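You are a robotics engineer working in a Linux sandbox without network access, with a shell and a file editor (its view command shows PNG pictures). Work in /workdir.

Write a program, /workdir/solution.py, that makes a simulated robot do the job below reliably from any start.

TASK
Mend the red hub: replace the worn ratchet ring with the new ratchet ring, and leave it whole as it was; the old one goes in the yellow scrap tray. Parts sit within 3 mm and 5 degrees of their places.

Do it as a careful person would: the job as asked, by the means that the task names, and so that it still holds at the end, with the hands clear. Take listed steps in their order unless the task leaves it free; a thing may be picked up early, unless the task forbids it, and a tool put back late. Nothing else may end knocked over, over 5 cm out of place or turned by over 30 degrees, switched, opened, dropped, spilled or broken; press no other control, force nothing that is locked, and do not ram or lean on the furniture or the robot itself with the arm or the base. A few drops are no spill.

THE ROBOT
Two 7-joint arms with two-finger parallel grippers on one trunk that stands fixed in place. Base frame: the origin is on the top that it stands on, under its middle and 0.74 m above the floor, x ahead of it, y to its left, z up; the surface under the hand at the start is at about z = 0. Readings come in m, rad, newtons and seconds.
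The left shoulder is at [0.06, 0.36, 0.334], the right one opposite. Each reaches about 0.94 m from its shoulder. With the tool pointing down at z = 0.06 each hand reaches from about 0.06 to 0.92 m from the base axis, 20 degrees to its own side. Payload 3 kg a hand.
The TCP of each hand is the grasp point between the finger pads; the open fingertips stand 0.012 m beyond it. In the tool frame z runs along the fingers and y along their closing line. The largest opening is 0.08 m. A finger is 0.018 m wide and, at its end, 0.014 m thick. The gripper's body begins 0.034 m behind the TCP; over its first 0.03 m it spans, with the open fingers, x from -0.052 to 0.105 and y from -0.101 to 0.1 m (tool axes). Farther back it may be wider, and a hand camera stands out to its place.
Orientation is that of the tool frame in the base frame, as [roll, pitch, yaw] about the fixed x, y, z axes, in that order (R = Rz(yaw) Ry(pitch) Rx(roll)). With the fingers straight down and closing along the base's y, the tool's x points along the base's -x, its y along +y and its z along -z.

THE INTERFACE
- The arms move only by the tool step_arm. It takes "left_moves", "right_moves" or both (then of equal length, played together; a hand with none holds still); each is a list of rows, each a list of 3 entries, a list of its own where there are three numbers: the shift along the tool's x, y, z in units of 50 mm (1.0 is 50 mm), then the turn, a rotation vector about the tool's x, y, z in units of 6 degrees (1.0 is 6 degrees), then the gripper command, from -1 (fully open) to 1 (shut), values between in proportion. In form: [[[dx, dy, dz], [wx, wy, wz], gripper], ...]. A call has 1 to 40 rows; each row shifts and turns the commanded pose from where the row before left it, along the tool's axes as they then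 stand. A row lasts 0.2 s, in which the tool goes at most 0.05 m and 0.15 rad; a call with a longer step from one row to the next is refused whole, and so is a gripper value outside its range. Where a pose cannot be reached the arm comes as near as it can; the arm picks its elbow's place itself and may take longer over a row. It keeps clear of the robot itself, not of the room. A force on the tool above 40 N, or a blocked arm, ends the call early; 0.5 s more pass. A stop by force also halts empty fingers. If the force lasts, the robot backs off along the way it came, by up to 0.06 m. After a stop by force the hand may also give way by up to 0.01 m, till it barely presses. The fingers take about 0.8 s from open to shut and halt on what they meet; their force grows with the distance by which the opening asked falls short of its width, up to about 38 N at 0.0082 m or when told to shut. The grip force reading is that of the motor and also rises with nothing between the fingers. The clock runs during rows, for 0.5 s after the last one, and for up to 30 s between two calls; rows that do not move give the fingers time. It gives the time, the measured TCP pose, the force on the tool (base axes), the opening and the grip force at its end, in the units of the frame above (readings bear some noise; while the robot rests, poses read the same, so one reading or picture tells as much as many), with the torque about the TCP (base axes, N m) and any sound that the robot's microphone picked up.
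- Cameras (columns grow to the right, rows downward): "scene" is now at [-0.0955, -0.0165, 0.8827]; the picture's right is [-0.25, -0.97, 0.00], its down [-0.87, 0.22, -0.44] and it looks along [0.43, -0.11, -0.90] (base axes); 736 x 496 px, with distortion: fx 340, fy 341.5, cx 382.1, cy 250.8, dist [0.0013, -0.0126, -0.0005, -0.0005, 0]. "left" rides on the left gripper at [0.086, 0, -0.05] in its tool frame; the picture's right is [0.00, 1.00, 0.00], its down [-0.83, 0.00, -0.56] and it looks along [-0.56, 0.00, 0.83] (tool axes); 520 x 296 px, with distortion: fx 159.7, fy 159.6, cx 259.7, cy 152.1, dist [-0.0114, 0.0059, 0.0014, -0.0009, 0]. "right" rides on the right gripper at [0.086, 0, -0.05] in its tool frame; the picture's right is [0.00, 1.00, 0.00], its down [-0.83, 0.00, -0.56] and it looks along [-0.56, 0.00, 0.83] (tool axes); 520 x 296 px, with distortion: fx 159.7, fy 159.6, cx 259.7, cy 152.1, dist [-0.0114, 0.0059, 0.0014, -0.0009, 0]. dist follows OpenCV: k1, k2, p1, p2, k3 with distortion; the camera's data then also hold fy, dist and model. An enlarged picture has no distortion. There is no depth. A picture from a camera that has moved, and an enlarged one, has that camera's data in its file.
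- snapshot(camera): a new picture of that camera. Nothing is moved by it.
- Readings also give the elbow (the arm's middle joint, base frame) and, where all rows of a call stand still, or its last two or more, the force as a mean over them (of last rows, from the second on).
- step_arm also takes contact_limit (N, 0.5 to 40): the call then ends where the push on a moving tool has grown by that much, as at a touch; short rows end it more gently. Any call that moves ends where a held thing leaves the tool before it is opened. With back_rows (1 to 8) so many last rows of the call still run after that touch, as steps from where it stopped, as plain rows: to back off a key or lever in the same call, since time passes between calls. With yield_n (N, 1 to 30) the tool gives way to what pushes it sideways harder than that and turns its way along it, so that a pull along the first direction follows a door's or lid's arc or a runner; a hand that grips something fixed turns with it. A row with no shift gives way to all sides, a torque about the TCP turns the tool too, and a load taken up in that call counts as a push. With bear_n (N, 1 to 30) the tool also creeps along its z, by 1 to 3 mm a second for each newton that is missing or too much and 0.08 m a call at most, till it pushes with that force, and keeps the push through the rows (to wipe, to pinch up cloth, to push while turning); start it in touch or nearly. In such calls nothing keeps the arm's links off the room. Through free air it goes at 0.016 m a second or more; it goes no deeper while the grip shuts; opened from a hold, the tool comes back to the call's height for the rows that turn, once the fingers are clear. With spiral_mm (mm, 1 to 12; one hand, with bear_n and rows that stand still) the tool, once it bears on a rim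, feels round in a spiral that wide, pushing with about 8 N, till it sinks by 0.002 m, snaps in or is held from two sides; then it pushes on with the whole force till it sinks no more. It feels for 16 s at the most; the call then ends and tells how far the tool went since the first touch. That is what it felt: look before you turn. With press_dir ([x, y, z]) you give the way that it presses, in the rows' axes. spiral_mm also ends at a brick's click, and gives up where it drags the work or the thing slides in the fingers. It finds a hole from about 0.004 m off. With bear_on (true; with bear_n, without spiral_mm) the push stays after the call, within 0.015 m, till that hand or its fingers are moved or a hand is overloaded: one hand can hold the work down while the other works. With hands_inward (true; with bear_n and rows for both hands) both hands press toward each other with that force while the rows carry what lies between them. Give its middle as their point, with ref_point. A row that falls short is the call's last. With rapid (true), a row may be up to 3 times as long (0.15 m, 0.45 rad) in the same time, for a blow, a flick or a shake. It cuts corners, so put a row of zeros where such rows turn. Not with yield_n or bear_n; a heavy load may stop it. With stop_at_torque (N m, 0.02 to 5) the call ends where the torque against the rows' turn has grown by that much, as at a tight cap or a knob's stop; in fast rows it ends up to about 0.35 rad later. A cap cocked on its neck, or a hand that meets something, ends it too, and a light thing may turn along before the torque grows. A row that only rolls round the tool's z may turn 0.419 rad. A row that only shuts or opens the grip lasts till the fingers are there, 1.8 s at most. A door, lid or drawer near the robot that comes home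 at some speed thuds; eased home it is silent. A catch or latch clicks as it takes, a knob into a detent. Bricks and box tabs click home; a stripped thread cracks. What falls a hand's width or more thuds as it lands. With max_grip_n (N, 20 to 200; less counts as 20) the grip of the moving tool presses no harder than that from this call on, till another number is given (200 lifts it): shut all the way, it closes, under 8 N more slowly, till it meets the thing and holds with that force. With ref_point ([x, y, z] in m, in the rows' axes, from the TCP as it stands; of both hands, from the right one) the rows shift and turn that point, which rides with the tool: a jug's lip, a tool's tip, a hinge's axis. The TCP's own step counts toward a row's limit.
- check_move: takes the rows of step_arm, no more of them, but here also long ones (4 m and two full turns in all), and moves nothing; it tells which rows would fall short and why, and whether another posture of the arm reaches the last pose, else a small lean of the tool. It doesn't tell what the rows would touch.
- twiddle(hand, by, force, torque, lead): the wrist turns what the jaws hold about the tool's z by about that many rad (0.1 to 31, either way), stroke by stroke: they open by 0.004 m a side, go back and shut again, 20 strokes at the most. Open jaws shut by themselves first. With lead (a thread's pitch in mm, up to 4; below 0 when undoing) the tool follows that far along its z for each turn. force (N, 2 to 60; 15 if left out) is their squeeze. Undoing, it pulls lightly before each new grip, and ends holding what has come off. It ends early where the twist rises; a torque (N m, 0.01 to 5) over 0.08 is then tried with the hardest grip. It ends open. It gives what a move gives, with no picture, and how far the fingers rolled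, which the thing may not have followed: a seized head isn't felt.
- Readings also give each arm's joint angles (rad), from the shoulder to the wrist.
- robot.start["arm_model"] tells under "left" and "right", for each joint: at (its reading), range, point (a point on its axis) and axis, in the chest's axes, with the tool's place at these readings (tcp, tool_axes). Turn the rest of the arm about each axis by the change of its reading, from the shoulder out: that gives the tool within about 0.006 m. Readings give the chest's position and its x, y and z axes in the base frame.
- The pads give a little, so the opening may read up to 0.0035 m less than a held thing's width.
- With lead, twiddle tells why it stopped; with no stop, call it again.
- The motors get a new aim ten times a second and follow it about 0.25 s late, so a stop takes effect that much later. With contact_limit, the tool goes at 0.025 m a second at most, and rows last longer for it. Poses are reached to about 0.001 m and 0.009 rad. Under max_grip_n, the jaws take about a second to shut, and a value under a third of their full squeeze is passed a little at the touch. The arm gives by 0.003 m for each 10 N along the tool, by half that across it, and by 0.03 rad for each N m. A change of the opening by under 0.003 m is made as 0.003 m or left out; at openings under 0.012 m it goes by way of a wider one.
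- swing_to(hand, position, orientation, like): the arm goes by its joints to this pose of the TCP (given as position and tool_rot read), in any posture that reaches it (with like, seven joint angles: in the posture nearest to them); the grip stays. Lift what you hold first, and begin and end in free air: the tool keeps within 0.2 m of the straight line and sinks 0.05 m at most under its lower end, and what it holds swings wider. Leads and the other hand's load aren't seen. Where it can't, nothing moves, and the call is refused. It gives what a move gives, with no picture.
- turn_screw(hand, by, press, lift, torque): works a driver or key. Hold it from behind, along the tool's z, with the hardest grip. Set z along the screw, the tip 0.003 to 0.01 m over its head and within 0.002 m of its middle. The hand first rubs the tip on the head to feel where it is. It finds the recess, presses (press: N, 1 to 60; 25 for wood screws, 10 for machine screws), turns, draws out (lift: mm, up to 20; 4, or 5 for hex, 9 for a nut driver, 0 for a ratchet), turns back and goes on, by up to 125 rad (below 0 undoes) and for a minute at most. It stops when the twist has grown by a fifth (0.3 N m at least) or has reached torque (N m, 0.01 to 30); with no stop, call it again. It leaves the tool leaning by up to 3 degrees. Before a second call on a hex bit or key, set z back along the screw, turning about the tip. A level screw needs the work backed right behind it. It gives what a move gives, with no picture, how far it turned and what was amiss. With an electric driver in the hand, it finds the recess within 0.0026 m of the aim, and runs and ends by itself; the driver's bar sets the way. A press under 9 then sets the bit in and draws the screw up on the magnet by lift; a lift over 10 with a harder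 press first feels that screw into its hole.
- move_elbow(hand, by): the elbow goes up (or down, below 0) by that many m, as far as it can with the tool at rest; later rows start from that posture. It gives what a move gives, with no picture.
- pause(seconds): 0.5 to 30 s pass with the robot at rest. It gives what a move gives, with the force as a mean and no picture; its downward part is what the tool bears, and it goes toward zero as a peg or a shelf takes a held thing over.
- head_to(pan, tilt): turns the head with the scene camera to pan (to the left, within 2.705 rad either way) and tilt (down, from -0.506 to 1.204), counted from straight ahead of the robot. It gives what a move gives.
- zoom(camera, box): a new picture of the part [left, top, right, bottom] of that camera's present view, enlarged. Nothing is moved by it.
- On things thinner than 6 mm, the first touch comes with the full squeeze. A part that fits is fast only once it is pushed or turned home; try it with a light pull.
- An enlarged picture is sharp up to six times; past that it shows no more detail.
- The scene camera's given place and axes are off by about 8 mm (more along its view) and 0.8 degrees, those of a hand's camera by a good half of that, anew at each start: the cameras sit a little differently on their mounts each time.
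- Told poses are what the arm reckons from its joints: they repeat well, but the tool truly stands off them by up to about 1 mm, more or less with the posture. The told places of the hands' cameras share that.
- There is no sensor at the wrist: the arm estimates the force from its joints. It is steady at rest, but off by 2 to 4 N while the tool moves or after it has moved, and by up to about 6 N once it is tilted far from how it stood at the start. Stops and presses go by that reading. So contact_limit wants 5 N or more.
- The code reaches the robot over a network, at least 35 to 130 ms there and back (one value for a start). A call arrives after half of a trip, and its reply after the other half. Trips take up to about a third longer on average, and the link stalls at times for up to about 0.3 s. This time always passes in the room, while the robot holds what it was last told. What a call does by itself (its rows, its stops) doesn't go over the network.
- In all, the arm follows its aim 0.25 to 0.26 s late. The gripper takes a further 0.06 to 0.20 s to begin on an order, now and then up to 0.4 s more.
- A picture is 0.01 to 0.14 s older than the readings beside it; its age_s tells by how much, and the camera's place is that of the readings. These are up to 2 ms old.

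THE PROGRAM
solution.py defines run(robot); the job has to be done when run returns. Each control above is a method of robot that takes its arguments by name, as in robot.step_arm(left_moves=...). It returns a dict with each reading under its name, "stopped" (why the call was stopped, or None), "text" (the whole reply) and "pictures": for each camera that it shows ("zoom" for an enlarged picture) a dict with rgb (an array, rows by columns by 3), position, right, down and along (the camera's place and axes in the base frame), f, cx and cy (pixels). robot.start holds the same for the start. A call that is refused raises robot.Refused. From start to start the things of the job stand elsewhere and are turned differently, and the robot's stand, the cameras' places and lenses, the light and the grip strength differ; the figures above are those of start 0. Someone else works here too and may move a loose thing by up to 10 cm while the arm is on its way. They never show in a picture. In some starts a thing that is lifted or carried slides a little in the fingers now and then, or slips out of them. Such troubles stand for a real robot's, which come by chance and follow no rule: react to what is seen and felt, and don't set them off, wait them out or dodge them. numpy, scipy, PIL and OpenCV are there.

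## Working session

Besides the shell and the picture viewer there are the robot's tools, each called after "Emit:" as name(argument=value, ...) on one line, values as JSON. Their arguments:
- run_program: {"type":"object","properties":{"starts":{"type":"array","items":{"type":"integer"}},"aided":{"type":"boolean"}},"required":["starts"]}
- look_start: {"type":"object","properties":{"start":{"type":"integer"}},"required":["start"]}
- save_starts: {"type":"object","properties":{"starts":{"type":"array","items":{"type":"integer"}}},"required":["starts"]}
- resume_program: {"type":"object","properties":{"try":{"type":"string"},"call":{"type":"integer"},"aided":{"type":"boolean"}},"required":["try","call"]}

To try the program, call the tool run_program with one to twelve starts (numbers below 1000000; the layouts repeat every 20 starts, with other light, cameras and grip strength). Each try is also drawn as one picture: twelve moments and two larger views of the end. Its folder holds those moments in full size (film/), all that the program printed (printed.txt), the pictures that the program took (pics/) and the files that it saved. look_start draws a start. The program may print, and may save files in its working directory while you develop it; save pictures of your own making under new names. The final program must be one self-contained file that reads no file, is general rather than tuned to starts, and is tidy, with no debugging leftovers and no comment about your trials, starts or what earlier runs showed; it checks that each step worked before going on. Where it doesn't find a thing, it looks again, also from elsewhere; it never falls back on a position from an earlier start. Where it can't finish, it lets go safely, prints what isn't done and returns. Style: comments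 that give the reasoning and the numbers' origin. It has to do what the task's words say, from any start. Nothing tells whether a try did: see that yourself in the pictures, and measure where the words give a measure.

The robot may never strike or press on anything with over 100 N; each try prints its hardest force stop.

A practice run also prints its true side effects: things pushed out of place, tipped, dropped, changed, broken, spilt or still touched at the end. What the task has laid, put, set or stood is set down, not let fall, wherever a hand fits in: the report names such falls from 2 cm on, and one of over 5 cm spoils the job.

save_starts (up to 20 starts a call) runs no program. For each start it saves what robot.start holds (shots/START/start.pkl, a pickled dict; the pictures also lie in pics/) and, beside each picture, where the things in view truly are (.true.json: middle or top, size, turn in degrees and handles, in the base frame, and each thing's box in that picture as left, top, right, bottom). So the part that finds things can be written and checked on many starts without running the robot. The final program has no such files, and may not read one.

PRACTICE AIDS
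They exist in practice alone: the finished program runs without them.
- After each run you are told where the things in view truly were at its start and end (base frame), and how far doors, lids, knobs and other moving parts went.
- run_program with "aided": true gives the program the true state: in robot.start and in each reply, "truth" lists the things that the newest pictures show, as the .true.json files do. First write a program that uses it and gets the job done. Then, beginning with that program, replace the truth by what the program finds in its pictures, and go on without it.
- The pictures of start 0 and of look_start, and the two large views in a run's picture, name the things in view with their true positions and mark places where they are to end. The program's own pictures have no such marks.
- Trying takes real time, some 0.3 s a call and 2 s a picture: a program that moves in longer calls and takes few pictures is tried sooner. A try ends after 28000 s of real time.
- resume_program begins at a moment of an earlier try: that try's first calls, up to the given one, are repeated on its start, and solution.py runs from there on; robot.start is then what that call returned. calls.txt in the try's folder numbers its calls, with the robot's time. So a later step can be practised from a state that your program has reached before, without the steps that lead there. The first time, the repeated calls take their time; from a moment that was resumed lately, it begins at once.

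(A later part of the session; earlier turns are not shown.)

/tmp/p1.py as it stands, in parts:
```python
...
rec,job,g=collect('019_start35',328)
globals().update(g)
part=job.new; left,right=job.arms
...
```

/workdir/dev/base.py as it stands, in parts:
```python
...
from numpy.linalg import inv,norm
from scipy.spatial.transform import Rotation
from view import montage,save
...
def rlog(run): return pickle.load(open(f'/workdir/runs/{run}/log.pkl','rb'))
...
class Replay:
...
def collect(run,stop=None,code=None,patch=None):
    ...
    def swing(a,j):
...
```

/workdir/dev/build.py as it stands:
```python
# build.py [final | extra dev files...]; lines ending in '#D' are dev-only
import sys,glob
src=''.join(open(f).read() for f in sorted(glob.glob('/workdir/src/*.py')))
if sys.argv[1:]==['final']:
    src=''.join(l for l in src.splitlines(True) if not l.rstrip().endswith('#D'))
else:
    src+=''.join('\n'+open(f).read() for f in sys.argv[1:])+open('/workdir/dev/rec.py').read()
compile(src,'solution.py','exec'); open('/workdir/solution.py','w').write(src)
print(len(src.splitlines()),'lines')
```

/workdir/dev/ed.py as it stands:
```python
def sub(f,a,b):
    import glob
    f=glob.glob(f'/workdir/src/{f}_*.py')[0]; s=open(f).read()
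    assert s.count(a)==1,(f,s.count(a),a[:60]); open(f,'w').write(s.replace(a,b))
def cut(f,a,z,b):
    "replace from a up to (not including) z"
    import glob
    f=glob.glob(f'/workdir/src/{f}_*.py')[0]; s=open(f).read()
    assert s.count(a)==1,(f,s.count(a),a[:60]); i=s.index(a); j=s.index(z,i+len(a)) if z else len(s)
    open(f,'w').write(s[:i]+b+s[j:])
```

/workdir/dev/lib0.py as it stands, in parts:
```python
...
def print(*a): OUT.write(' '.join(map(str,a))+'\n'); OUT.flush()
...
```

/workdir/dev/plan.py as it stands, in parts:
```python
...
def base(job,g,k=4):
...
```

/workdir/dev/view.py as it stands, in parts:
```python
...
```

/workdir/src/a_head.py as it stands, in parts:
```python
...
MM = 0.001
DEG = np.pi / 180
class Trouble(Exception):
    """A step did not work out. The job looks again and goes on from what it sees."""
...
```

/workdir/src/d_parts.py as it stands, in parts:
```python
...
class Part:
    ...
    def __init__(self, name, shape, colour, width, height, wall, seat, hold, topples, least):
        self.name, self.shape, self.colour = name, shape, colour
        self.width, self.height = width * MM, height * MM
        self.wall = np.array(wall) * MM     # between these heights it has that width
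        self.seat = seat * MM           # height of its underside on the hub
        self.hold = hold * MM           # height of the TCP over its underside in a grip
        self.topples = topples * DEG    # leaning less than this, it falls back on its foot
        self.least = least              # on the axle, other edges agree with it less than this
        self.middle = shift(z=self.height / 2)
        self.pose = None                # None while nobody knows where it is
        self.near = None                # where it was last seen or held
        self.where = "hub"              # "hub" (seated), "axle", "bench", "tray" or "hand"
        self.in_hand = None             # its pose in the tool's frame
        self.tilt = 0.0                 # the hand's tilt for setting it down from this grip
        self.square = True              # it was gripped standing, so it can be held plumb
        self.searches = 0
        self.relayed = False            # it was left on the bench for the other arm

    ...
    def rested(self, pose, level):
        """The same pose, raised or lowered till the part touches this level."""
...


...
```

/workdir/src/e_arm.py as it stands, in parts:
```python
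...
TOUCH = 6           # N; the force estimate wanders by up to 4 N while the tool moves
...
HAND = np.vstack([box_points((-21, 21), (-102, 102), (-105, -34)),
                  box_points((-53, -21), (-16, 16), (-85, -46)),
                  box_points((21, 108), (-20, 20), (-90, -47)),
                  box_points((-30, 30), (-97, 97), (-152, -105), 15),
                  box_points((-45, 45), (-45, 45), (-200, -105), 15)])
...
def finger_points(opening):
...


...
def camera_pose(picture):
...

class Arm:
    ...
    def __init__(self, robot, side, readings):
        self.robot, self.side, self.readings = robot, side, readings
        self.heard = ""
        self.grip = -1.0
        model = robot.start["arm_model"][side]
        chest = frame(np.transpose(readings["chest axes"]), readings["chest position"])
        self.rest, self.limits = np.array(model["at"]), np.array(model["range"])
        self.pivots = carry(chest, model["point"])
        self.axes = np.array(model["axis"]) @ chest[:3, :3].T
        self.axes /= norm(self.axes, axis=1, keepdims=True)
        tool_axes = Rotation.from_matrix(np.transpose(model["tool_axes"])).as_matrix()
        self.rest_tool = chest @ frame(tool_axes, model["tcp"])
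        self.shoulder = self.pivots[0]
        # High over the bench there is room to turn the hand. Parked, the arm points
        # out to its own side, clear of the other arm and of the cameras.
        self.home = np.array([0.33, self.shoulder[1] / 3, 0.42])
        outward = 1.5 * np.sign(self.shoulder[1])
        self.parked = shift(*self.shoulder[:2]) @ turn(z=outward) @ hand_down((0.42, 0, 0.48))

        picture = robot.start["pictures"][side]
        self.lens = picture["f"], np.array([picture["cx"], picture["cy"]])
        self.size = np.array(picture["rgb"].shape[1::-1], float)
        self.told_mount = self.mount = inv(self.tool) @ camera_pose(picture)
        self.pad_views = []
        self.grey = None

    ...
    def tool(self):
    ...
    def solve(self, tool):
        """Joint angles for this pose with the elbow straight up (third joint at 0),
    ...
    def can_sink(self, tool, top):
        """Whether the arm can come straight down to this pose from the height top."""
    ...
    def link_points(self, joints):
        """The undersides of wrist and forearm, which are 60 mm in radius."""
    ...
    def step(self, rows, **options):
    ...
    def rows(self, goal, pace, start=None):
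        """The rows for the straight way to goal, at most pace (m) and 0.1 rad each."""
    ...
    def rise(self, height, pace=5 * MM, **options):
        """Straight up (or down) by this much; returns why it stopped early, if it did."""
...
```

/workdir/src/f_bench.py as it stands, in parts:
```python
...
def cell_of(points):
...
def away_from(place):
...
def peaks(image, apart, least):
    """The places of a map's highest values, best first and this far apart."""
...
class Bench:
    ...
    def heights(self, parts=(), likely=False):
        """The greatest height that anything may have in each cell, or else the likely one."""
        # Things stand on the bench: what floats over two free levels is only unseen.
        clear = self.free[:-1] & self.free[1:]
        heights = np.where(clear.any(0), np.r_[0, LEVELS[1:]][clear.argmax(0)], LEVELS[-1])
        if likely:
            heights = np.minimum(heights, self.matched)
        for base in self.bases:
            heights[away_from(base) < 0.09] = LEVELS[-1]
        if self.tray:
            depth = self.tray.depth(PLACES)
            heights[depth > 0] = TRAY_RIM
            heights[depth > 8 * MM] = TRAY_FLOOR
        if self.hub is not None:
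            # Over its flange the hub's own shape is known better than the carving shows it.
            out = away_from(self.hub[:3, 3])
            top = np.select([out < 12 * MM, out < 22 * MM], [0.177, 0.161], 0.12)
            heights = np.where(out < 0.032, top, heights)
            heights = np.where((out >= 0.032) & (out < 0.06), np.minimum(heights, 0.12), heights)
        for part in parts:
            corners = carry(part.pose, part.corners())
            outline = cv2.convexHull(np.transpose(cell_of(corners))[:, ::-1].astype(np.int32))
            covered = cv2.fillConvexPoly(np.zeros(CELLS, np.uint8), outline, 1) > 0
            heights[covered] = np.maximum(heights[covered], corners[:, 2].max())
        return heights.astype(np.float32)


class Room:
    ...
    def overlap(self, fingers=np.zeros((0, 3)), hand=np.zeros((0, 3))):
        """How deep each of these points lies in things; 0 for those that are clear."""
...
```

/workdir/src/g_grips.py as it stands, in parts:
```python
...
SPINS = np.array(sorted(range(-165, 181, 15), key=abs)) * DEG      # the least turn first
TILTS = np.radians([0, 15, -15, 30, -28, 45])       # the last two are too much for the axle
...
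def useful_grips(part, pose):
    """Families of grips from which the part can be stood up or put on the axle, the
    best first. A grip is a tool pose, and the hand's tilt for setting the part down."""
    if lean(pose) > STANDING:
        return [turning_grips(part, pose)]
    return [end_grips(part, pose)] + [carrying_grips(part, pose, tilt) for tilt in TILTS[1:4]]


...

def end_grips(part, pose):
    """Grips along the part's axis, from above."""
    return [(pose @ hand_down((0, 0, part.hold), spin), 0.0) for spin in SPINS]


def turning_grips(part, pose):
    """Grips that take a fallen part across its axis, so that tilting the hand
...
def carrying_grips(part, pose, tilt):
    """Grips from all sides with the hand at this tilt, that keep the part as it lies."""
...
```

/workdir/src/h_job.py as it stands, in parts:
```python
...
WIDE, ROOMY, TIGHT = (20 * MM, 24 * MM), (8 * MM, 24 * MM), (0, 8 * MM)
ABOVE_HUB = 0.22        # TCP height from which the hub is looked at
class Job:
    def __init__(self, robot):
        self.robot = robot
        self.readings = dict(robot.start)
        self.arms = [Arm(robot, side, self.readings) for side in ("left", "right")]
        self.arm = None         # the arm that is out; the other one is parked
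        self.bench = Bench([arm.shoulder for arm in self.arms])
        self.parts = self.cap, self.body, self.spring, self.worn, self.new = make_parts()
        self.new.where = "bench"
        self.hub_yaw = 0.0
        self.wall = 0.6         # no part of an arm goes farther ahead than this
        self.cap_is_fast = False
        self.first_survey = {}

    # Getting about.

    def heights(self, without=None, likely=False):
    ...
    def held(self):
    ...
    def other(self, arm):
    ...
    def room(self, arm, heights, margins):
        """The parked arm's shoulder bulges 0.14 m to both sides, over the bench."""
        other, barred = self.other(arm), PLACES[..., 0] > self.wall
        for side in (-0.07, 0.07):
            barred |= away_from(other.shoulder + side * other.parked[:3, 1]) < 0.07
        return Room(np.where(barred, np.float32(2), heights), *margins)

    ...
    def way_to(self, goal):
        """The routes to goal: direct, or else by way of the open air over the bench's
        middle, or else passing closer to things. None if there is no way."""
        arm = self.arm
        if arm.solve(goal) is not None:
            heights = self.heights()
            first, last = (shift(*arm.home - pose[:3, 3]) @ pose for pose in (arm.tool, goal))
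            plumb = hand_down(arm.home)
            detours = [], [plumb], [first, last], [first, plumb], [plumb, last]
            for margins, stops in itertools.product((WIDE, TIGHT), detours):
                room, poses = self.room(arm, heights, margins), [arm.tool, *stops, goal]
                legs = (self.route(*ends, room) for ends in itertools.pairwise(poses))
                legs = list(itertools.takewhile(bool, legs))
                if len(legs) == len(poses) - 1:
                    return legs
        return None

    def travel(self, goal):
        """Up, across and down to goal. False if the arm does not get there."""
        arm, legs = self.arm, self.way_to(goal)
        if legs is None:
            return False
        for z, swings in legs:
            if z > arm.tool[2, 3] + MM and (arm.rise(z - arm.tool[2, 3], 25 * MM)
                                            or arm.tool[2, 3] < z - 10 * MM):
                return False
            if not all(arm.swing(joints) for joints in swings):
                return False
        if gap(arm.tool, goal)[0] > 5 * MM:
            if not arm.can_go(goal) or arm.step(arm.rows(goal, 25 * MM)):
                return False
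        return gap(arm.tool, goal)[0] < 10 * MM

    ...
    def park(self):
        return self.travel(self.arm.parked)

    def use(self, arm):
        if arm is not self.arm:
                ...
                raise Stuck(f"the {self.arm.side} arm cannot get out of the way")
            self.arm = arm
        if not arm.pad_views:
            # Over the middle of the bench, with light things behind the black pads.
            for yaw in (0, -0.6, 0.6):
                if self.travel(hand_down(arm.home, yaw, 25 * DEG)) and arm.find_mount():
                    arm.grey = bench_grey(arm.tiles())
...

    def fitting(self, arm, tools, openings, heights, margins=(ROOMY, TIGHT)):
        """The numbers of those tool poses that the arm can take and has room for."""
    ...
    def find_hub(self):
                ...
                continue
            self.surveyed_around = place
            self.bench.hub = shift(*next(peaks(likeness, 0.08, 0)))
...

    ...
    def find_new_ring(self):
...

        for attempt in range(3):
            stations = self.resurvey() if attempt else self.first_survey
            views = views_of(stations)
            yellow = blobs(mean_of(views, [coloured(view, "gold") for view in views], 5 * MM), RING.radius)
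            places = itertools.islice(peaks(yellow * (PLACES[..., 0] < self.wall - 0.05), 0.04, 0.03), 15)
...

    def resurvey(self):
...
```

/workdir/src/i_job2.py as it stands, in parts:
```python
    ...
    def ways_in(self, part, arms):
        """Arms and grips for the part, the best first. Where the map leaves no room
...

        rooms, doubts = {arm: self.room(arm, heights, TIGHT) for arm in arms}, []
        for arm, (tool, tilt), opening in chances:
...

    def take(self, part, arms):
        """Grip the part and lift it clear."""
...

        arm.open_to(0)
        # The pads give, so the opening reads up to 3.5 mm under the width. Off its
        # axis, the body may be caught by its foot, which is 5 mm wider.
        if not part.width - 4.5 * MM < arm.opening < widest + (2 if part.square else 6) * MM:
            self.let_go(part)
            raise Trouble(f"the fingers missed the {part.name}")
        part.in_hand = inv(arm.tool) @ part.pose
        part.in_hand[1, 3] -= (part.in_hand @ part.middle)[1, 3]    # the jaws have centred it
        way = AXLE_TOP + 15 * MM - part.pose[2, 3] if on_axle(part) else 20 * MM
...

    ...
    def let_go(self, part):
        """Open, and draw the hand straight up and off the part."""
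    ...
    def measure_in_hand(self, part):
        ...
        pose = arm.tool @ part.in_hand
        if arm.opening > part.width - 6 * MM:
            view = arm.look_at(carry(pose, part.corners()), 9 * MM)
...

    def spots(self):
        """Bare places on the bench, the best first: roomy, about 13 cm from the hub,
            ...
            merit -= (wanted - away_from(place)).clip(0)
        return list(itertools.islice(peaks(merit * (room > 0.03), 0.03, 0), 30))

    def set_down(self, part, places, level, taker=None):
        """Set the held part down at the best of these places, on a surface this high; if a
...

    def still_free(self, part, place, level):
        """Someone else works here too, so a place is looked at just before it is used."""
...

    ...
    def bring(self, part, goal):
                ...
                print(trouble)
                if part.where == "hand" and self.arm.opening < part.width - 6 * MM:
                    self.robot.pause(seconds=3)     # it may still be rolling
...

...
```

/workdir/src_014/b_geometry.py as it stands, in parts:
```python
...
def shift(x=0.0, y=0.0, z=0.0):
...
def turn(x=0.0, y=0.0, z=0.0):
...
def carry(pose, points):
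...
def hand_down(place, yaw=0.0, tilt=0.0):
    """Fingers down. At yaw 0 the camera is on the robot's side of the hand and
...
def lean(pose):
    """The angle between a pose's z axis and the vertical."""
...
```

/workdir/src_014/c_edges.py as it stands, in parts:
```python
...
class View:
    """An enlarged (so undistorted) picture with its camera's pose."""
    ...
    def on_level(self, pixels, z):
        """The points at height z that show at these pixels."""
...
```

```bash
cd /workdir && sed -i 's/^globals().update(g)/globals().update({k:v for k,v in g.items() if k!="print"})/' /tmp/p1.py && python3 /tmp/p1.py
```

```text
replay ends at 328 end
left [ 0.22 -0.27  0.  ]
park -1.5 [-1.5  -0.44  0.    2.14 -0.    1.44  0.  ]
   tilt 0.0 []
   tilt 15.0 []
   tilt -15.0 []
   tilt 30.0 []
   tilt -28.0 []
park -2.0 [-2.   -0.44  0.    2.14 -0.    1.44  0.  ]
   tilt 0.0 []
   tilt 15.0 []
   tilt -15.0 []
   tilt 30.0 []
   tilt -28.0 []
park -2.3 [-2.3  -0.44  0.    2.14 -0.    1.44  0.  ]
   tilt 0.0 []
   tilt 15.0 []
   tilt -15.0 []
   tilt 30.0 []
   tilt -28.0 []
park -2.6 [-2.6  -0.44  0.    2.14 -0.    1.44  0.  ]
   tilt 0.0 []
   tilt 15.0 []
   tilt -15.0 []
   tilt 30.0 []
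   tilt -28.0 []
-45 0.003 0.286 111 [ 0.21 -0.29  0.09] 0.0 True
-40 0.012 0.286 62 [ 0.18 -0.31  0.1 ] 0.0 True
-35 0.007 0.286 42 [ 0.18 -0.32  0.09] 0.0 True
-30 0.012 0.286 31 [ 0.22 -0.29  0.09] 0.0 True
-25 0.012 0.215 33 [ 0.26 -0.27  0.08] 0.0 True
-20 0.012 0.063 24 [ 0.27 -0.26  0.08] 0.0 True
-15 0.012 0.063 22 [ 0.27 -0.27  0.08] 0.0 True
-10 0.007 0.063 15 [ 0.28 -0.27  0.08] 0.0 True
-5 0.007 0.273 26 [ 0.24 -0.27  0.08] 0.0 True
0 0.007 0.273 38 [ 0.2  -0.28  0.08] 0.0 True
5 0.007 0.273 51 [ 0.2  -0.28  0.08] 0.0 True
10 0.007 0.273 49 [ 0.17 -0.29  0.08] 0.0 True
15 0.007 0.273 69 [ 0.17 -0.29  0.08] 0.0 True
20 0.012 0.273 67 [ 0.17 -0.3   0.08] 0.0 True
25 0.012 0.273 67 [ 0.17 -0.3   0.08] 0.0 True
30 0.003 0.273 61 [ 0.16 -0.32  0.08] 0.0 True
35 0.012 0.273 69 [ 0.18 -0.32  0.08] 0.0 True
40 0.012 0.273 67 [ 0.18 -0.32  0.08] False False
45 0.012 0.273 57 [ 0.18 -0.32  0.09] False False
```

```bash
cd /workdir && cat > dev/e9.py <<'E'

def run(robot):
    job=Job(robot)
    for arm in job.arms:
        if arm.tool[0, 3] > 0.46: arm.step(arm.rows(shift(x=0.46 - arm.tool[0, 3]) @ arm.tool, 25 * MM))
    for job.arm in job.arms+job.arms[:1]: job.park()
    ims=[]
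    for pan in (2.5,-2.5):
        for tilt in (0.9,):
            robot.head_to(pan=pan,tilt=tilt); ims.append(robot.snapshot(camera='scene')['pictures']['scene']['rgb'])
    cv2.imwrite('back.png',np.hstack(ims)[...,::-1])
E
python3 dev/build.py dev/e9.py
```

```text
1893 lines
```

Emit:
run_program(starts=[35,25])

```text
start 35: the program ran to its end; ended at 28 s after 18 calls; force stops 0; side effects: none; picture: runs/020_start35/film.png
truly, at the start (base frame, m): new ratchet ring middle [0.222, -0.273, 0.005], turned 162.0 degrees; black freehub body middle [0.31, -0.265, 0.14], turned -90.0 degrees; axle end cap middle [0.31, -0.265, 0.168], turned -90.0 degrees; scrap top [0.42, -0.41, 0.004], turned -90.0 degrees; sprocket cluster middle [0.33, -0.656, 0.072], turned 90.0 degrees; twenty-one-tooth sprocket middle [0.332, -0.575, 0.054], turned 180.0 degrees; seventeen-tooth sprocket middle [0.331, -0.535, 0.046], turned 180.0 degrees; fifteen-tooth sprocket middle [0.33, -0.614, 0.042], turned -90.0 degrees; nineteen-tooth sprocket middle [0.332, -0.695, 0.05], turned 180.0 degrees; sprocket holder middle [0.33, -0.615, 0.019], turned -90.0 degrees; yellow scrap tray middle [0.42, -0.41, 0.015], turned -90.0 degrees
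truly, at the end (base frame, m): black freehub body middle [0.31, -0.265, 0.14], turned -90.0 degrees; axle end cap middle [0.31, -0.265, 0.168], turned -90.0 degrees; scrap top [0.42, -0.41, 0.004], turned -90.0 degrees

start 25: the program ran to its end; ended at 30 s after 18 calls; force stops 0; side effects: none; picture: runs/020_start25/film.png
truly, at the start (base frame, m): new ratchet ring middle [0.168, -0.006, 0.005], turned 180.0 degrees; black freehub body middle [0.26, 0.085, 0.14], turned -90.0 degrees; axle end cap middle [0.26, 0.085, 0.168], turned -90.0 degrees; scrap top [0.37, -0.06, 0.004], turned -90.0 degrees; hub service leaflet middle [0.557, 0.004, 0.133], turned -83.0 degrees; cassette leaflet middle [0.584, -0.455, 0.133], turned -90.0 degrees; bike computer middle [0.44, 0.34, 0.009], turned -90.0 degrees; twenty-one-tooth sprocket middle [0.282, -0.225, 0.054], turned 180.0 degrees; yellow scrap tray middle [0.37, -0.06, 0.015], turned -90.0 degrees; sprocket cluster middle [0.28, -0.306, 0.072], turned 90.0 degrees; seventeen-tooth sprocket middle [0.281, -0.185, 0.046], turned 180.0 degrees; fifteen-tooth sprocket middle [0.28, -0.264, 0.042], turned -90.0 degrees
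truly, at the end (base frame, m):
```

```bash
cd /workdir && python3 -c "
import cv2,numpy as np
cv2.imwrite('m.png',np.vstack([cv2.imread(f'runs/020_start{s}/back.png') for s in (35,25)]))"
```

```text
(no output)
```

View /workdir/m.png

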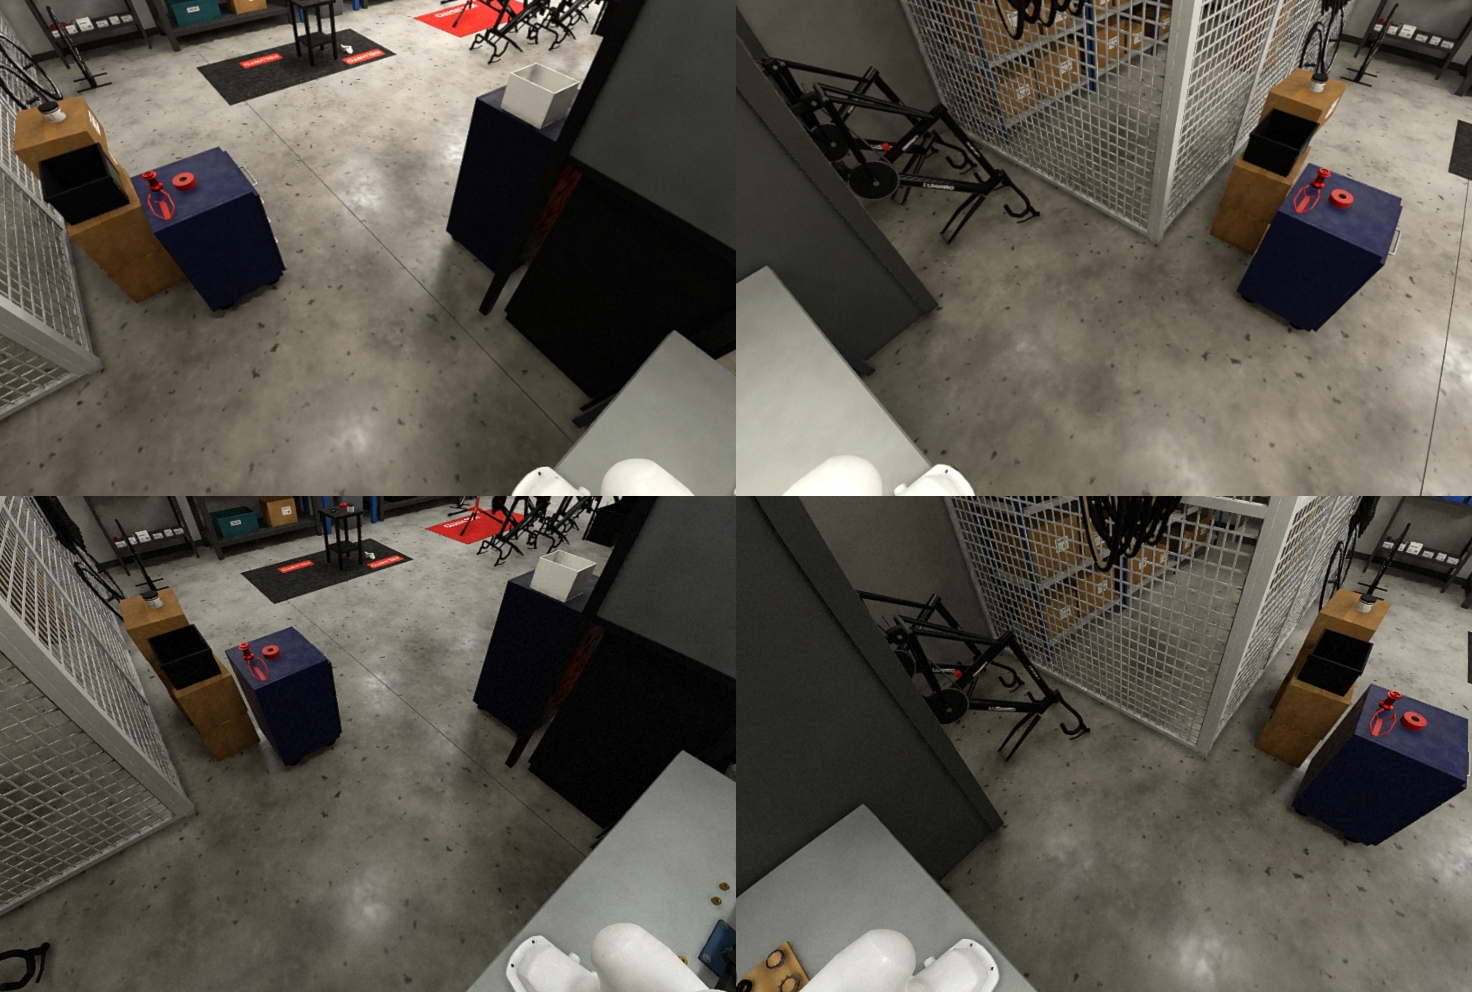

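```bash
cd /workdir && cat > /tmp/p2.py <<'E'
exec(open('/workdir/dev/base.py').read())
dbg=lambda *a:None
for f in sorted(glob.glob('/workdir/src/[a-h]_*.py')): exec(open(f).read())
for s,pts in ((25,{1:[((127,308),0),((266,330),-.74)],0:[((682,255),0),((515,270),-.74)]}),(35,{0:[((675,331),0),((487,314),-.74),((575,425),-.74)],1:[((32,266),0),((200,306),-.74)]})):
    L=rlog(f'020_start{s}'); P=[o['pictures']['scene'] for n,k,o in L if n=='snapshot']
    for i,ps in pts.items():
        v=View(P[i],camera_pose(P[i])); print(s,i,[v.on_level(p,z) for p,z in ps])
r=Replay('020_start35'); job=Job(r); a=job.arms[1]
for rad in (.42,.46,.5,.54):
    for z in (.3,.36,.42,.48):
        j=a.solve(shift(*a.shoulder[:2])@turn(z=-2.6)@hand_down((rad,0,z))); print(rad,z,j)
E
python3 /tmp/p2.py
```

```text
25 1 [array([-0.11, -0.99,  0.  ]), array([-0.42, -1.01, -0.74])]
25 0 [array([-0.13,  1.34,  0.  ]), array([-0.63,  1.41, -0.74])]
35 0 [array([-0.07,  0.97,  0.  ]), array([-0.58,  1.02, -0.74]), array([ 0.02,  0.92, -0.74])]
35 1 [array([-0.06, -1.35, -0.  ]), array([-0.37, -1.39, -0.74])]
0.42 0.3 [-2.6  -0.35  0.    2.53 -0.    0.96  0.  ]
0.42 0.36 [-2.6  -0.41  0.    2.43 -0.    1.13  0.  ]
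0.42 0.42 [-2.6  -0.44  0.    2.29 -0.    1.29  0.  ]
0.42 0.48 [-2.6  -0.44  0.    2.14 -0.    1.44  0.  ]
0.46 0.3 [-2.6  -0.22  0.    2.41 -0.    0.96  0.  ]
0.46 0.36 [-2.6  -0.29  0.    2.31 -0.    1.12  0.  ]
0.46 0.42 [-2.6  -0.32  0.    2.18 -0.    1.28  0.  ]
0.46 0.48 [-2.6  -0.32  0.    2.03 -0.    1.43  0.  ]
0.5 0.3 [-2.6  -0.1   0.    2.28 -0.    0.97  0.  ]
0.5 0.36 [-2.6  -0.16  0.    2.18 -0.    1.12  0.  ]
0.5 0.42 [-2.6  -0.19  0.    2.06 -0.    1.28  0.  ]
0.5 0.48 [-2.6  -0.19  0.    1.91 -0.    1.43  0.  ]
0.54 0.3 [-2.6   0.01  0.    2.14 -0.    0.99  0.  ]
0.54 0.36 [-2.6  -0.04  0.    2.05 -0.    1.14  0.  ]
0.54 0.42 [-2.6  -0.07  0.    1.92 -0.    1.29  0.  ]
0.54 0.48 [-2.6  -0.07  0.    1.77 -0.    1.44  0.  ]
```

```bash
cd /workdir && python3 - <<'E'
exec(open('dev/ed.py').read())
sub('e','''        # High over the bench there is room to turn the hand. Parked, the arm points
        # out to its own side, clear of the other arm and of the cameras.
        self.home = np.array([0.33, self.shoulder[1] / 3, 0.42])
        outward = 1.5 * np.sign(self.shoulder[1])
        self.parked = shift(*self.shoulder[:2]) @ turn(z=outward) @ hand_down((0.42, 0, 0.48))
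''','''        # High over the bench there is room to turn the hand. The arm parks over the open
        # floor behind, which turns its shoulder's bulge away from the work. On the way
        # there it is drawn in, for partitions stand at the bench's ends, 1 m to the side.
        self.home = np.array([0.33, self.shoulder[1] / 3, 0.42])
        self.aside, self.behind = (
            shift(*self.shoulder[:2]) @ turn(z=angle * np.sign(self.shoulder[1])) @ hand_down((reach, 0, 0.48))
            for angle, reach in ((1.5, 0.42), (2.6, 0.54)))
        self.parked = False
''')
sub('h','other.parked[:3, 1]','other.behind[:3, 1]')
sub('h','''        return self.travel(self.arm.parked)
''','''        arm = self.arm
        arm.parked = arm.parked or self.travel(arm.aside) and arm.swing(arm.solve(arm.behind))
        return arm.parked
''')
sub('h','''            self.arm = arm
        if not arm.pad_views:
''','''            self.arm = arm
        if arm.parked:
            arm.parked = not arm.swing(arm.solve(arm.aside))
        if not arm.pad_views:
''')
sub('h','''            if z > arm.tool[2, 3] + MM and (arm.rise(z - arm.tool[2, 3], 25 * MM)
                                            or arm.tool[2, 3] < z - 10 * MM):
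                return False
            if not all(arm.swing(joints) for joints in swings):
                return False
''','''            if not (self.climb(z) and all(arm.swing(joints) for joints in swings)):
                return False
''')
sub('h','''    def travel(self, goal):
''','''    def climb(self, z):
        """Straight up to this height. Under the other arm's shoulder the robot halts;
        the hand is above everything on the bench by then, and first moves out sideways."""
        arm = self.arm
        for _ in range(3):
            if z > arm.tool[2, 3] + MM and arm.rise(z - arm.tool[2, 3], 25 * MM):
                return False
            if arm.tool[2, 3] > z - 10 * MM:
                return True
            out = arm.tool[:2, 3] - self.other(arm).shoulder[:2]
            if norm(out) > 0.25 or arm.tool[2, 3] < 0.15:
                break
            arm.step(arm.rows(shift(*0.025 * out / norm(out)) @ arm.tool, 3 * MM), contact_limit=TOUCH)
        return False

    def travel(self, goal):
''')
sub('f','''            heights = np.minimum(heights, self.matched)
''','''            heights = np.minimum(heights, self.matched)
        # Any real thing leaves a patch; a line one cell wide is the rim of a shadow.
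        heights = heights * binary_opening(heights > 0, np.ones((2, 2)))
''')
sub('a','from scipy.spatial','from scipy.ndimage import binary_opening\nfrom scipy.spatial')
sub('g','''    return [end_grips(part, pose)] + [carrying_grips(part, pose, tilt) for tilt in TILTS[1:4]]
''','''    return [end_grips(part, pose), *(carrying_grips(part, pose, tilt) for tilt in TILTS[1:4]),
            end_grips(part, pose, 4 * MM) + end_grips(part, pose, -4 * MM)]
''')
sub('g','''def end_grips(part, pose):
    """Grips along the part's axis, from above."""
    return [(pose @ hand_down((0, 0, part.hold), spin), 0.0) for spin in SPINS]
''','''def end_grips(part, pose, aside=0.0):
    """Grips along the part's axis, from above. The pads are 18 mm wide, so in a
    cramped place they may take it a little off their middle."""
    return [(pose @ hand_down((0, 0, part.hold), spin) @ shift(x=aside), 0.0) for spin in SPINS]
''')
cut('i','''        rooms, doubts = {arm''','''    def take(self''','''        doubts = []
        rooms = {arm: [self.room(arm, heights, margins) for margins in (TIGHT, (0, 0))] for arm in arms}
        for arm, (tool, tilt), opening in chances:
            joints = arm.solve(tool)
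            if joints is None:
                continue
            fingers = carry(tool, finger_points(opening))
            hand = np.vstack([carry(tool, HAND), arm.link_points(joints)])
            near, inside = (room.overlap(fingers, hand) for room in rooms[arm])
            if near.any() and inside.max() < 25 * MM and arm.can_sink(tool, ABOVE_HUB):
                doubts.append((np.count_nonzero(near) + 2000 * inside.sum(), arm, tool, tilt))
        for doubt in sorted(doubts, key=lambda doubt: doubt[0])[:8]:
            yield doubt[1:]

''')
sub('i','''        # The pads give, so the opening reads up to 3.5 mm under the width. Off its
        # axis, the body may be caught by its foot, which is 5 mm wider.
        if not part.width - 4.5 * MM < arm.opening < widest + (2 if part.square else 6) * MM:
            self.let_go(part)
            raise Trouble(f"the fingers missed the {part.name}")
        part.in_hand = inv(arm.tool) @ part.pose
''','''        part.in_hand, part.gripped = inv(arm.tool) @ part.pose, min(arm.opening, part.width)
        # The pads give, so the opening reads up to 3.5 mm under the width. A fallen part
        # may be taken by its faces, and the body by its foot, which is 5 mm wider.
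        narrowest = part.width if abs(part.in_hand[1, 2]) < 0.3 else min(part.width, part.height)
        if not narrowest - 4.5 * MM < arm.opening < widest + (2 if part.square else 6) * MM:
            self.let_go(part)
            raise Trouble(f"the fingers missed the {part.name}")
''')
sub('i','if arm.opening > part.width - 6 * MM:','if arm.opening > part.gripped - 4 * MM:')
sub('i','self.arm.opening < part.width - 6 * MM:','self.arm.opening < part.gripped - 4 * MM:')
sub('d','''        self.tilt = 0.0 ''','''        self.gripped = 0.0              # the opening with which it was taken
        self.tilt = 0.0 ''')
E
cat > /tmp/h.py <<'E'
exec(open('/workdir/dev/base.py').read())
def modern(run,stop):
    "replay with the run's own code, then carry the state over to the present code"
    rec,old,g=collect(run,stop)
    G=globals(); G['dbg']=lambda *a:None
    for f in sorted(glob.glob('/workdir/src/*.py')): exec(open(f).read(),G)
    job=Job(Replay(run,stop))
    job.readings.update(old.readings)
    for k in ('hub_yaw','wall','first_survey','surveyed_around'): setattr(job,k,getattr(old,k))
    job.bench.__dict__.update(old.bench.__dict__)
    job.arms.sort(key=lambda a:[o.side for o in old.arms].index(a.side))
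    for a,o in zip(job.arms,old.arms):
        for k in ('mount','pad_views','grey','grip'): setattr(a,k,getattr(o,k))
        if o is old.arm: job.arm=a
    for p,o in zip(job.parts,old.parts):
        for k in ('pose','near','where','in_hand','tilt','square'): setattr(p,k,getattr(o,k))
    return job
yaw_of=lambda t: round(np.degrees(np.arctan2(-t[0,1],t[1,1])))
def showmap(H,marks=(),lo=(0,-.55),hi=(.65,.25),k=4):
    im=cv2.applyColorMap((np.sqrt(H/.33).clip(0,1)*255).astype('uint8'),cv2.COLORMAP_JET)
    i0,j0=cell_of(lo); i1,j1=cell_of(hi)
    for m in marks: im[cell_of(m)]=255
    cv2.imwrite('/workdir/m.png',cv2.resize(im[i0:i1,j0:j1][::-1,::-1],None,fx=k,fy=k,interpolation=cv2.INTER_NEAREST))
E
cp /tmp/h.py dev/modern.py
cat > /tmp/p1.py <<'E'
exec(open('/workdir/dev/modern.py').read())
job=modern('019_start35',328); part=job.new
import time; t=time.time()
for arm,tool,tilt in job.ways_in(part,job.arms): print(arm.side,yaw_of(tool),round(tilt/DEG),(tool-part.pose)[:3,3]*1000,job.way_to(shift(z=.2)@tool) is not None,'%.1f'%(time.time()-t))
job=modern('019_start37',538); part=job.cap; print(part.where,part.tilt/DEG)
sp=job.spots(); showmap(job.heights(likely=True),sp)
job.approach=lambda tool,o,p: print('  down',tool[:3,3],yaw_of(tool)) or False
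job.set_down(part,sp,0,job.arms[0])
E
python3 /tmp/p1.py
```

```text
replay ends at 328 endTraceback (most recent call last):
  File "/tmp/p1.py", line 2, in <module>
    job=modern('019_start35',328); part=job.new
  File "<string>", line 6, in modern
  File "<string>", line 4
    def ways_in(self, part, arms):
IndentationError: unexpected indent
```

View /workdir/m.png

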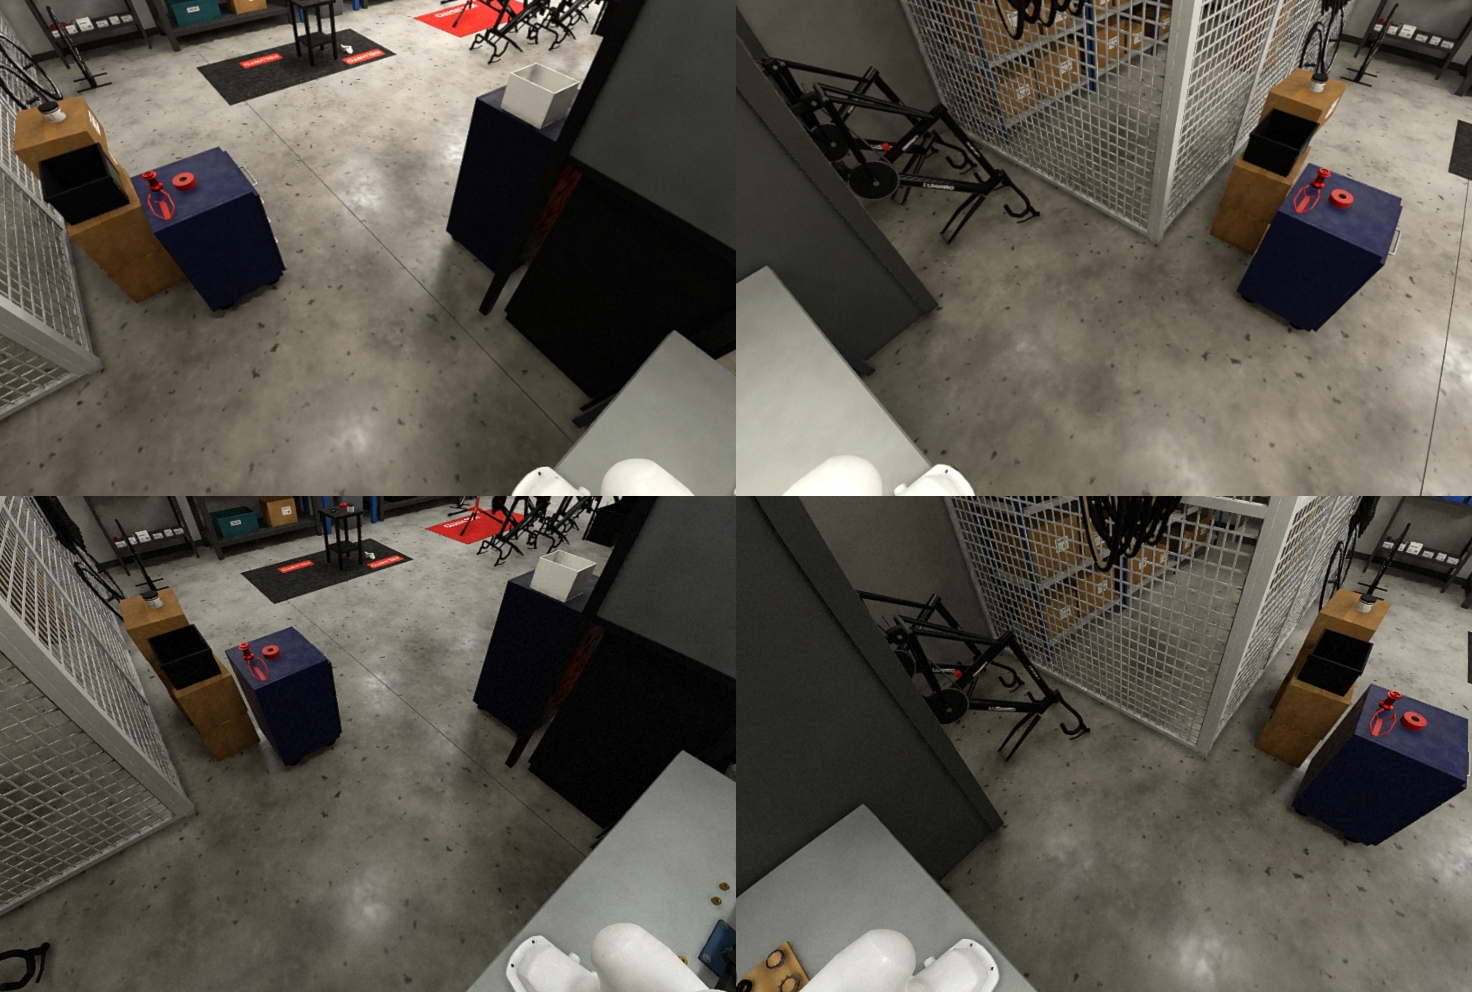

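```bash
cd /workdir && sed -i "s|for f in sorted(glob.glob('/workdir/src/\*.py')): exec(open(f).read(),G)|exec(''.join(open(f).read() for f in sorted(glob.glob('/workdir/src/*.py'))),G)|" dev/modern.py && python3 /tmp/p1.py
```

```text
replay ends at 328 end
left -15 0 [-3.86  1.04 14.5 ] True 1.0
left -30 0 [ 3.46 -2.   14.5 ] True 1.1
left -135 0 [-2.83 -2.83 14.5 ] True 1.2
left -135 0 [ 0.   0.  14.5] True 1.3
left -135 0 [ 2.83  2.83 14.5 ] True 1.3
left -30 0 [ 0.   0.  14.5] True 3.7
replay ends at 538 end
hand 53.81680921112888
```

```bash
cd /workdir && cat > /tmp/p1.py <<'E'
exec(open('/workdir/dev/modern.py').read())
job=modern('019_start37',538); part=job.cap; arm=job.arm
sp=job.spots(); H=job.heights(likely=True); showmap(H,sp)
pose=part.rested(hand_down((0,0,0),0,part.tilt)@part.in_hand,0); print('lean',lean(pose)/DEG)
for l in (90,93,96,99):
    p=part.rested(turn(y=l*DEG),0); print(l,[(round(np.degrees(np.pi-lean(t))),round(x/DEG),yaw_of(t)) for t,x in turning_grips(part,p)])
pose=shift(*-(pose@part.middle)[:2,3])@pose
grips=[t for t,_ in turning_grips(part,pose)]; print(len(grips))
for place in sp:
    tools=[shift(*place)@turn(z=s)@pose@inv(part.in_hand) for s in SPINS]
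    a=[round(SPINS[n]/DEG) for n in job.fitting(arm,tools,.034,H)]
    b=[[round(s/DEG) for s in SPINS if next(job.fitting(arm,[shift(*place)@turn(z=s)@t for t in grips],.034,H,[m]),-1)>=0] for m in (ROOMY,TIGHT)]
    print(place,sorted(a),*map(sorted,b))
E
python3 /tmp/p1.py
```

```text
replay ends at 538 end
lean 96.02348456155205
90 [(30, 51, 180), (48, -30, 0), (51, -27, 0), (27, 51, 180), (45, -30, 0), (24, 51, 180), (21, 54, 180), (54, -21, 0), (42, -30, 0), (18, 54, 180), (39, -30, 0), (15, 54, 180), (36, -30, 0), (12, 54, 180), (33, -30, 0), (9, 54, 180), (30, -30, 0), (6, 54, 180), (27, -30, 0), (3, 54, 180), (24, -30, 0), (21, -33, 0), (0, 54, 180), (18, -33, 0), (3, 54, 180)]
93 [(51, -30, 0), (30, 51, 180), (54, -27, 0), (48, -30, 0), (27, 51, 180), (24, 54, 180), (45, -30, 0), (21, 54, 180), (42, -30, 0), (18, 54, 180), (39, -30, 0), (15, 54, 180), (36, -30, 0), (12, 54, 180), (33, -30, 0), (9, 54, 180), (30, -30, 0), (6, 54, 180), (27, -30, 0), (24, -33, 0), (3, 54, 180), (21, -33, 0), (0, 54, 180)]
96 [(51, -30, 0), (30, 51, 180), (54, -27, 0), (27, 54, 180), (48, -30, 0), (24, 54, 180), (45, -30, 0), (21, 54, 180), (42, -30, 0), (18, 54, 180), (39, -30, 0), (15, 54, 180), (36, -30, 0), (12, 54, 180), (33, -30, 0), (9, 54, 180), (30, -30, 0), (27, -33, 0), (6, 54, 180), (24, -33, 0), (3, 54, 180)]
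99 [(30, 54, 180), (51, -30, 0), (54, -27, 0), (27, 54, 180), (48, -30, 0), (24, 54, 180), (45, -30, 0), (21, 54, 180), (42, -30, 0), (18, 54, 180), (39, -30, 0), (15, 54, 180), (36, -30, 0), (12, 54, 180), (30, -33, 0), (33, -30, 0), (9, 54, 180), (27, -33, 0), (33, 27, 180), (6, 54, 180)]
21
[ 0.3  -0.14] [] [-120, -45, 135] [-135, -120, -45, -30, 135, 150]
[ 0.44 -0.28] [] [] [-45, 45]
[ 0.34 -0.14] [0] [-105] [-165, -150, -135, -120, -105, -90, 15, 30, 45, 105, 120, 180]
[ 0.44 -0.23] [] [] [-150, -15]
[ 0.41 -0.18] [] [-150, -90, 0] [-165, -150, -135, -120, -105, -90, -75, -15, 0, 165, 180]
[ 0.27 -0.14] [] [-60, -45] [-135, -60, -45, 0, 150]
[ 0.38 -0.15] [60] [-165, -150, -135, -120, -105, -90, -75, 180] [-165, -150, -135, -120, -105, -90, -75, -60, 0, 15, 30, 105, 165, 180]
[ 0.44 -0.2 ] [] [-15] [-60, -30, -15, 0, 135]
[ 0.46 -0.25] [] [] [-45, -30, -15]
[ 0.32 -0.12] [] [120, 135] [-105, -30, -15, 105, 120, 135, 150, 165, 180]
[ 0.41 -0.15] [] [-150, -135, -120, -105, -90, -75, 0, 15] [-165, -150, -135, -120, -105, -90, -75, -60, -45, -30, -15, 0, 15, 45, 60, 75, 105, 120, 135, 150, 165, 180]
[ 0.37 -0.12] [] [-165, -90, 105, 120, 180] [-165, -150, -120, -105, -90, -75, -60, -30, -15, 0, 15, 60, 75, 105, 120, 135, 150, 165, 180]
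[ 0.28 -0.11] [] [135] [15, 30, 105, 120, 135, 150]
[ 0.24 -0.12] [] [15] [-150, -75, -60, 0, 15, 30, 45, 90, 105, 120, 135]
[ 0.44 -0.17] [] [-15, 0] [-60, -45, -30, -15, 0, 15, 30, 45]
[ 0.42 -0.26] [] [] [-150, -135, -120, 150, 165]
[ 0.4  -0.12] [] [-165, -150, -135, -120, -105, -90, -75, -15, 0, 15, 30, 105, 120, 135, 150, 165, 180] [-165, -150, -135, -120, -105, -90, -75, -60, -45, -30, -15, 0, 15, 30, 45, 60, 75, 90, 105, 120, 135, 150, 165, 180]
[ 0.46 -0.22] [] [-15] [-30, -15, 0, 15, 30]
[ 0.35 -0.1 ] [] [-165, 75, 105, 120, 135, 150, 165, 180] [-165, -150, -90, -15, 0, 60, 75, 90, 105, 120, 135, 150, 165, 180]
[ 0.3  -0.09] [] [135] [45, 60, 90, 105, 120, 135, 150, 165, 180]
[ 0.26 -0.09] [] [] [0, 15, 30, 90, 105, 120, 135]
[ 0.44 -0.14] [] [-45, -30, -15, 0, 15, 30, 45] [-135, -75, -60, -45, -30, -15, 0, 15, 30, 45, 60, 135]
[ 0.24 -0.16] [] [-75, -60, 0] [-135, -90, -75, -60, -45, -30, -15, 0, 15, 90, 165, 180]
[ 0.22 -0.1 ] [] [0, 15, 30, 75, 90, 105, 120] [-165, -90, -75, -15, 0, 15, 30, 45, 60, 75, 90, 105, 120]
[ 0.39 -0.1 ] [] [-165, -75, 0, 15, 75, 90, 105, 120, 135, 150, 165, 180] [-165, -150, -135, -105, -90, -75, -60, -15, 0, 15, 60, 75, 90, 105, 120, 135, 150, 165, 180]
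[ 0.47 -0.19] [150] [-15, 0] [-45, -30, -15, 0, 15, 30]
[ 0.41 -0.29] [] [] [-165, -150, -135, 135, 150, 165, 180]
[ 0.47 -0.29] [] [] [-30, -15, 0, 15, 30]
[ 0.43 -0.11] [] [-150, -60, -45, -30, -15, 0, 15, 30, 45, 120] [-165, -150, -135, -120, -105, -90, -75, -60, -45, -30, -15, 0, 15, 30, 45, 60, 75, 105, 120, 135, 150, 165, 180]
[ 0.41 -0.22] [90] [-150] [-165, -150, -135, -120, -105, -90]
```

View /workdir/m.png

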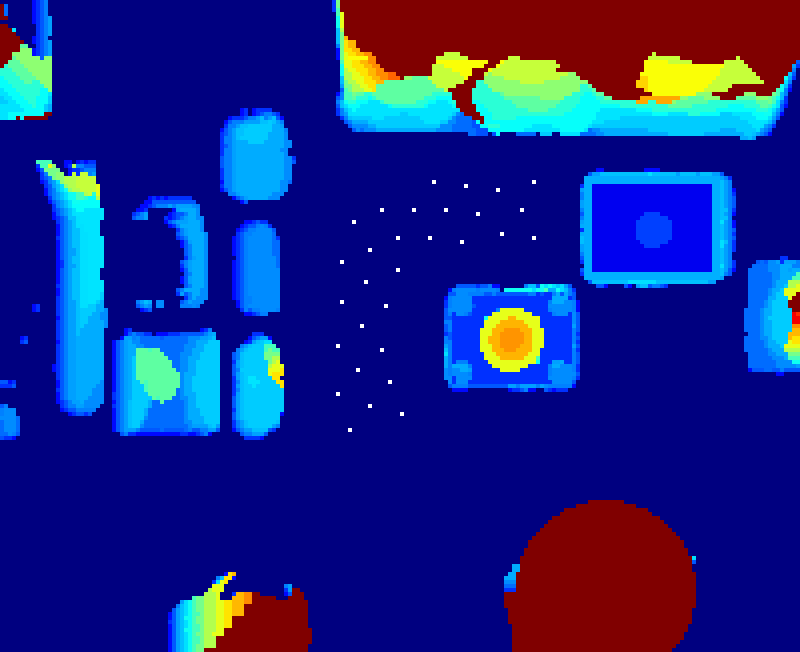

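```bash
cd /workdir && python3 - <<'E'
exec(open('dev/ed.py').read())
sub('i','''        return list(itertools.islice(peaks(merit * (room > 0.03), 0.03, 0), 30))
''','''        for place in self.blocked:
            merit[away_from(place) < 0.03] = 0
        return list(itertools.islice(peaks(merit * (room > 0.03), 0.03, 0), 100))
''')
sub('i','''                self.resurvey()
                raise Trouble("something has moved where the part was to go")
''','''                self.give_up(choice[0], "something has moved")
''')
sub('i','''                self.resurvey()
                raise Trouble(f"something is in the way where the {part.name} was to go")
''','''                self.give_up(choice[0], "something is in the way")
''')
sub('i','''    def still_free(self''','''    def give_up(self, place, why):
        """This place cannot be used, so the map is wrong and has to be made anew."""
        self.blocked.append(place)
        self.resurvey()
        raise Trouble(f"{why} where the {self.held().name} was to go")

    def still_free(self''')
sub('h','''        self.first_survey = {}
''','''        self.first_survey = {}
        self.surveyed_around = None
        self.blocked = []       # places that looked bare on the map, but were not
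''')
E
cat > /tmp/p1.py <<'E'
exec(open('/workdir/dev/modern.py').read())
import time
job=modern('019_start37',538); part=job.cap; t=time.time()
sp=job.spots(); showmap(job.heights(likely=True),sp,hi=(.65,.45),k=3)
job.approach=lambda tool,o,p: print('  down',tool[:3,3],yaw_of(tool),time.time()-t) or False
job.set_down(part,sp,0,job.arms[0]); print(time.time()-t)
job.set_down(part,sp,0); print(time.time()-t)
E
python3 /tmp/p1.py; python3 dev/build.py
```

```text
replay ends at 538 end
1.6965689659118652
  down [ 0.26 -0.14  0.02] -180 2.4067444801330566
  down [ 0.38 -0.14  0.02] 60 2.420213460922241
  down [ 0.41 -0.14  0.02] 90 2.438561201095581
  down [ 0.46 -0.18  0.02] 150 2.5002195835113525
2.500920295715332
1918 lines
```

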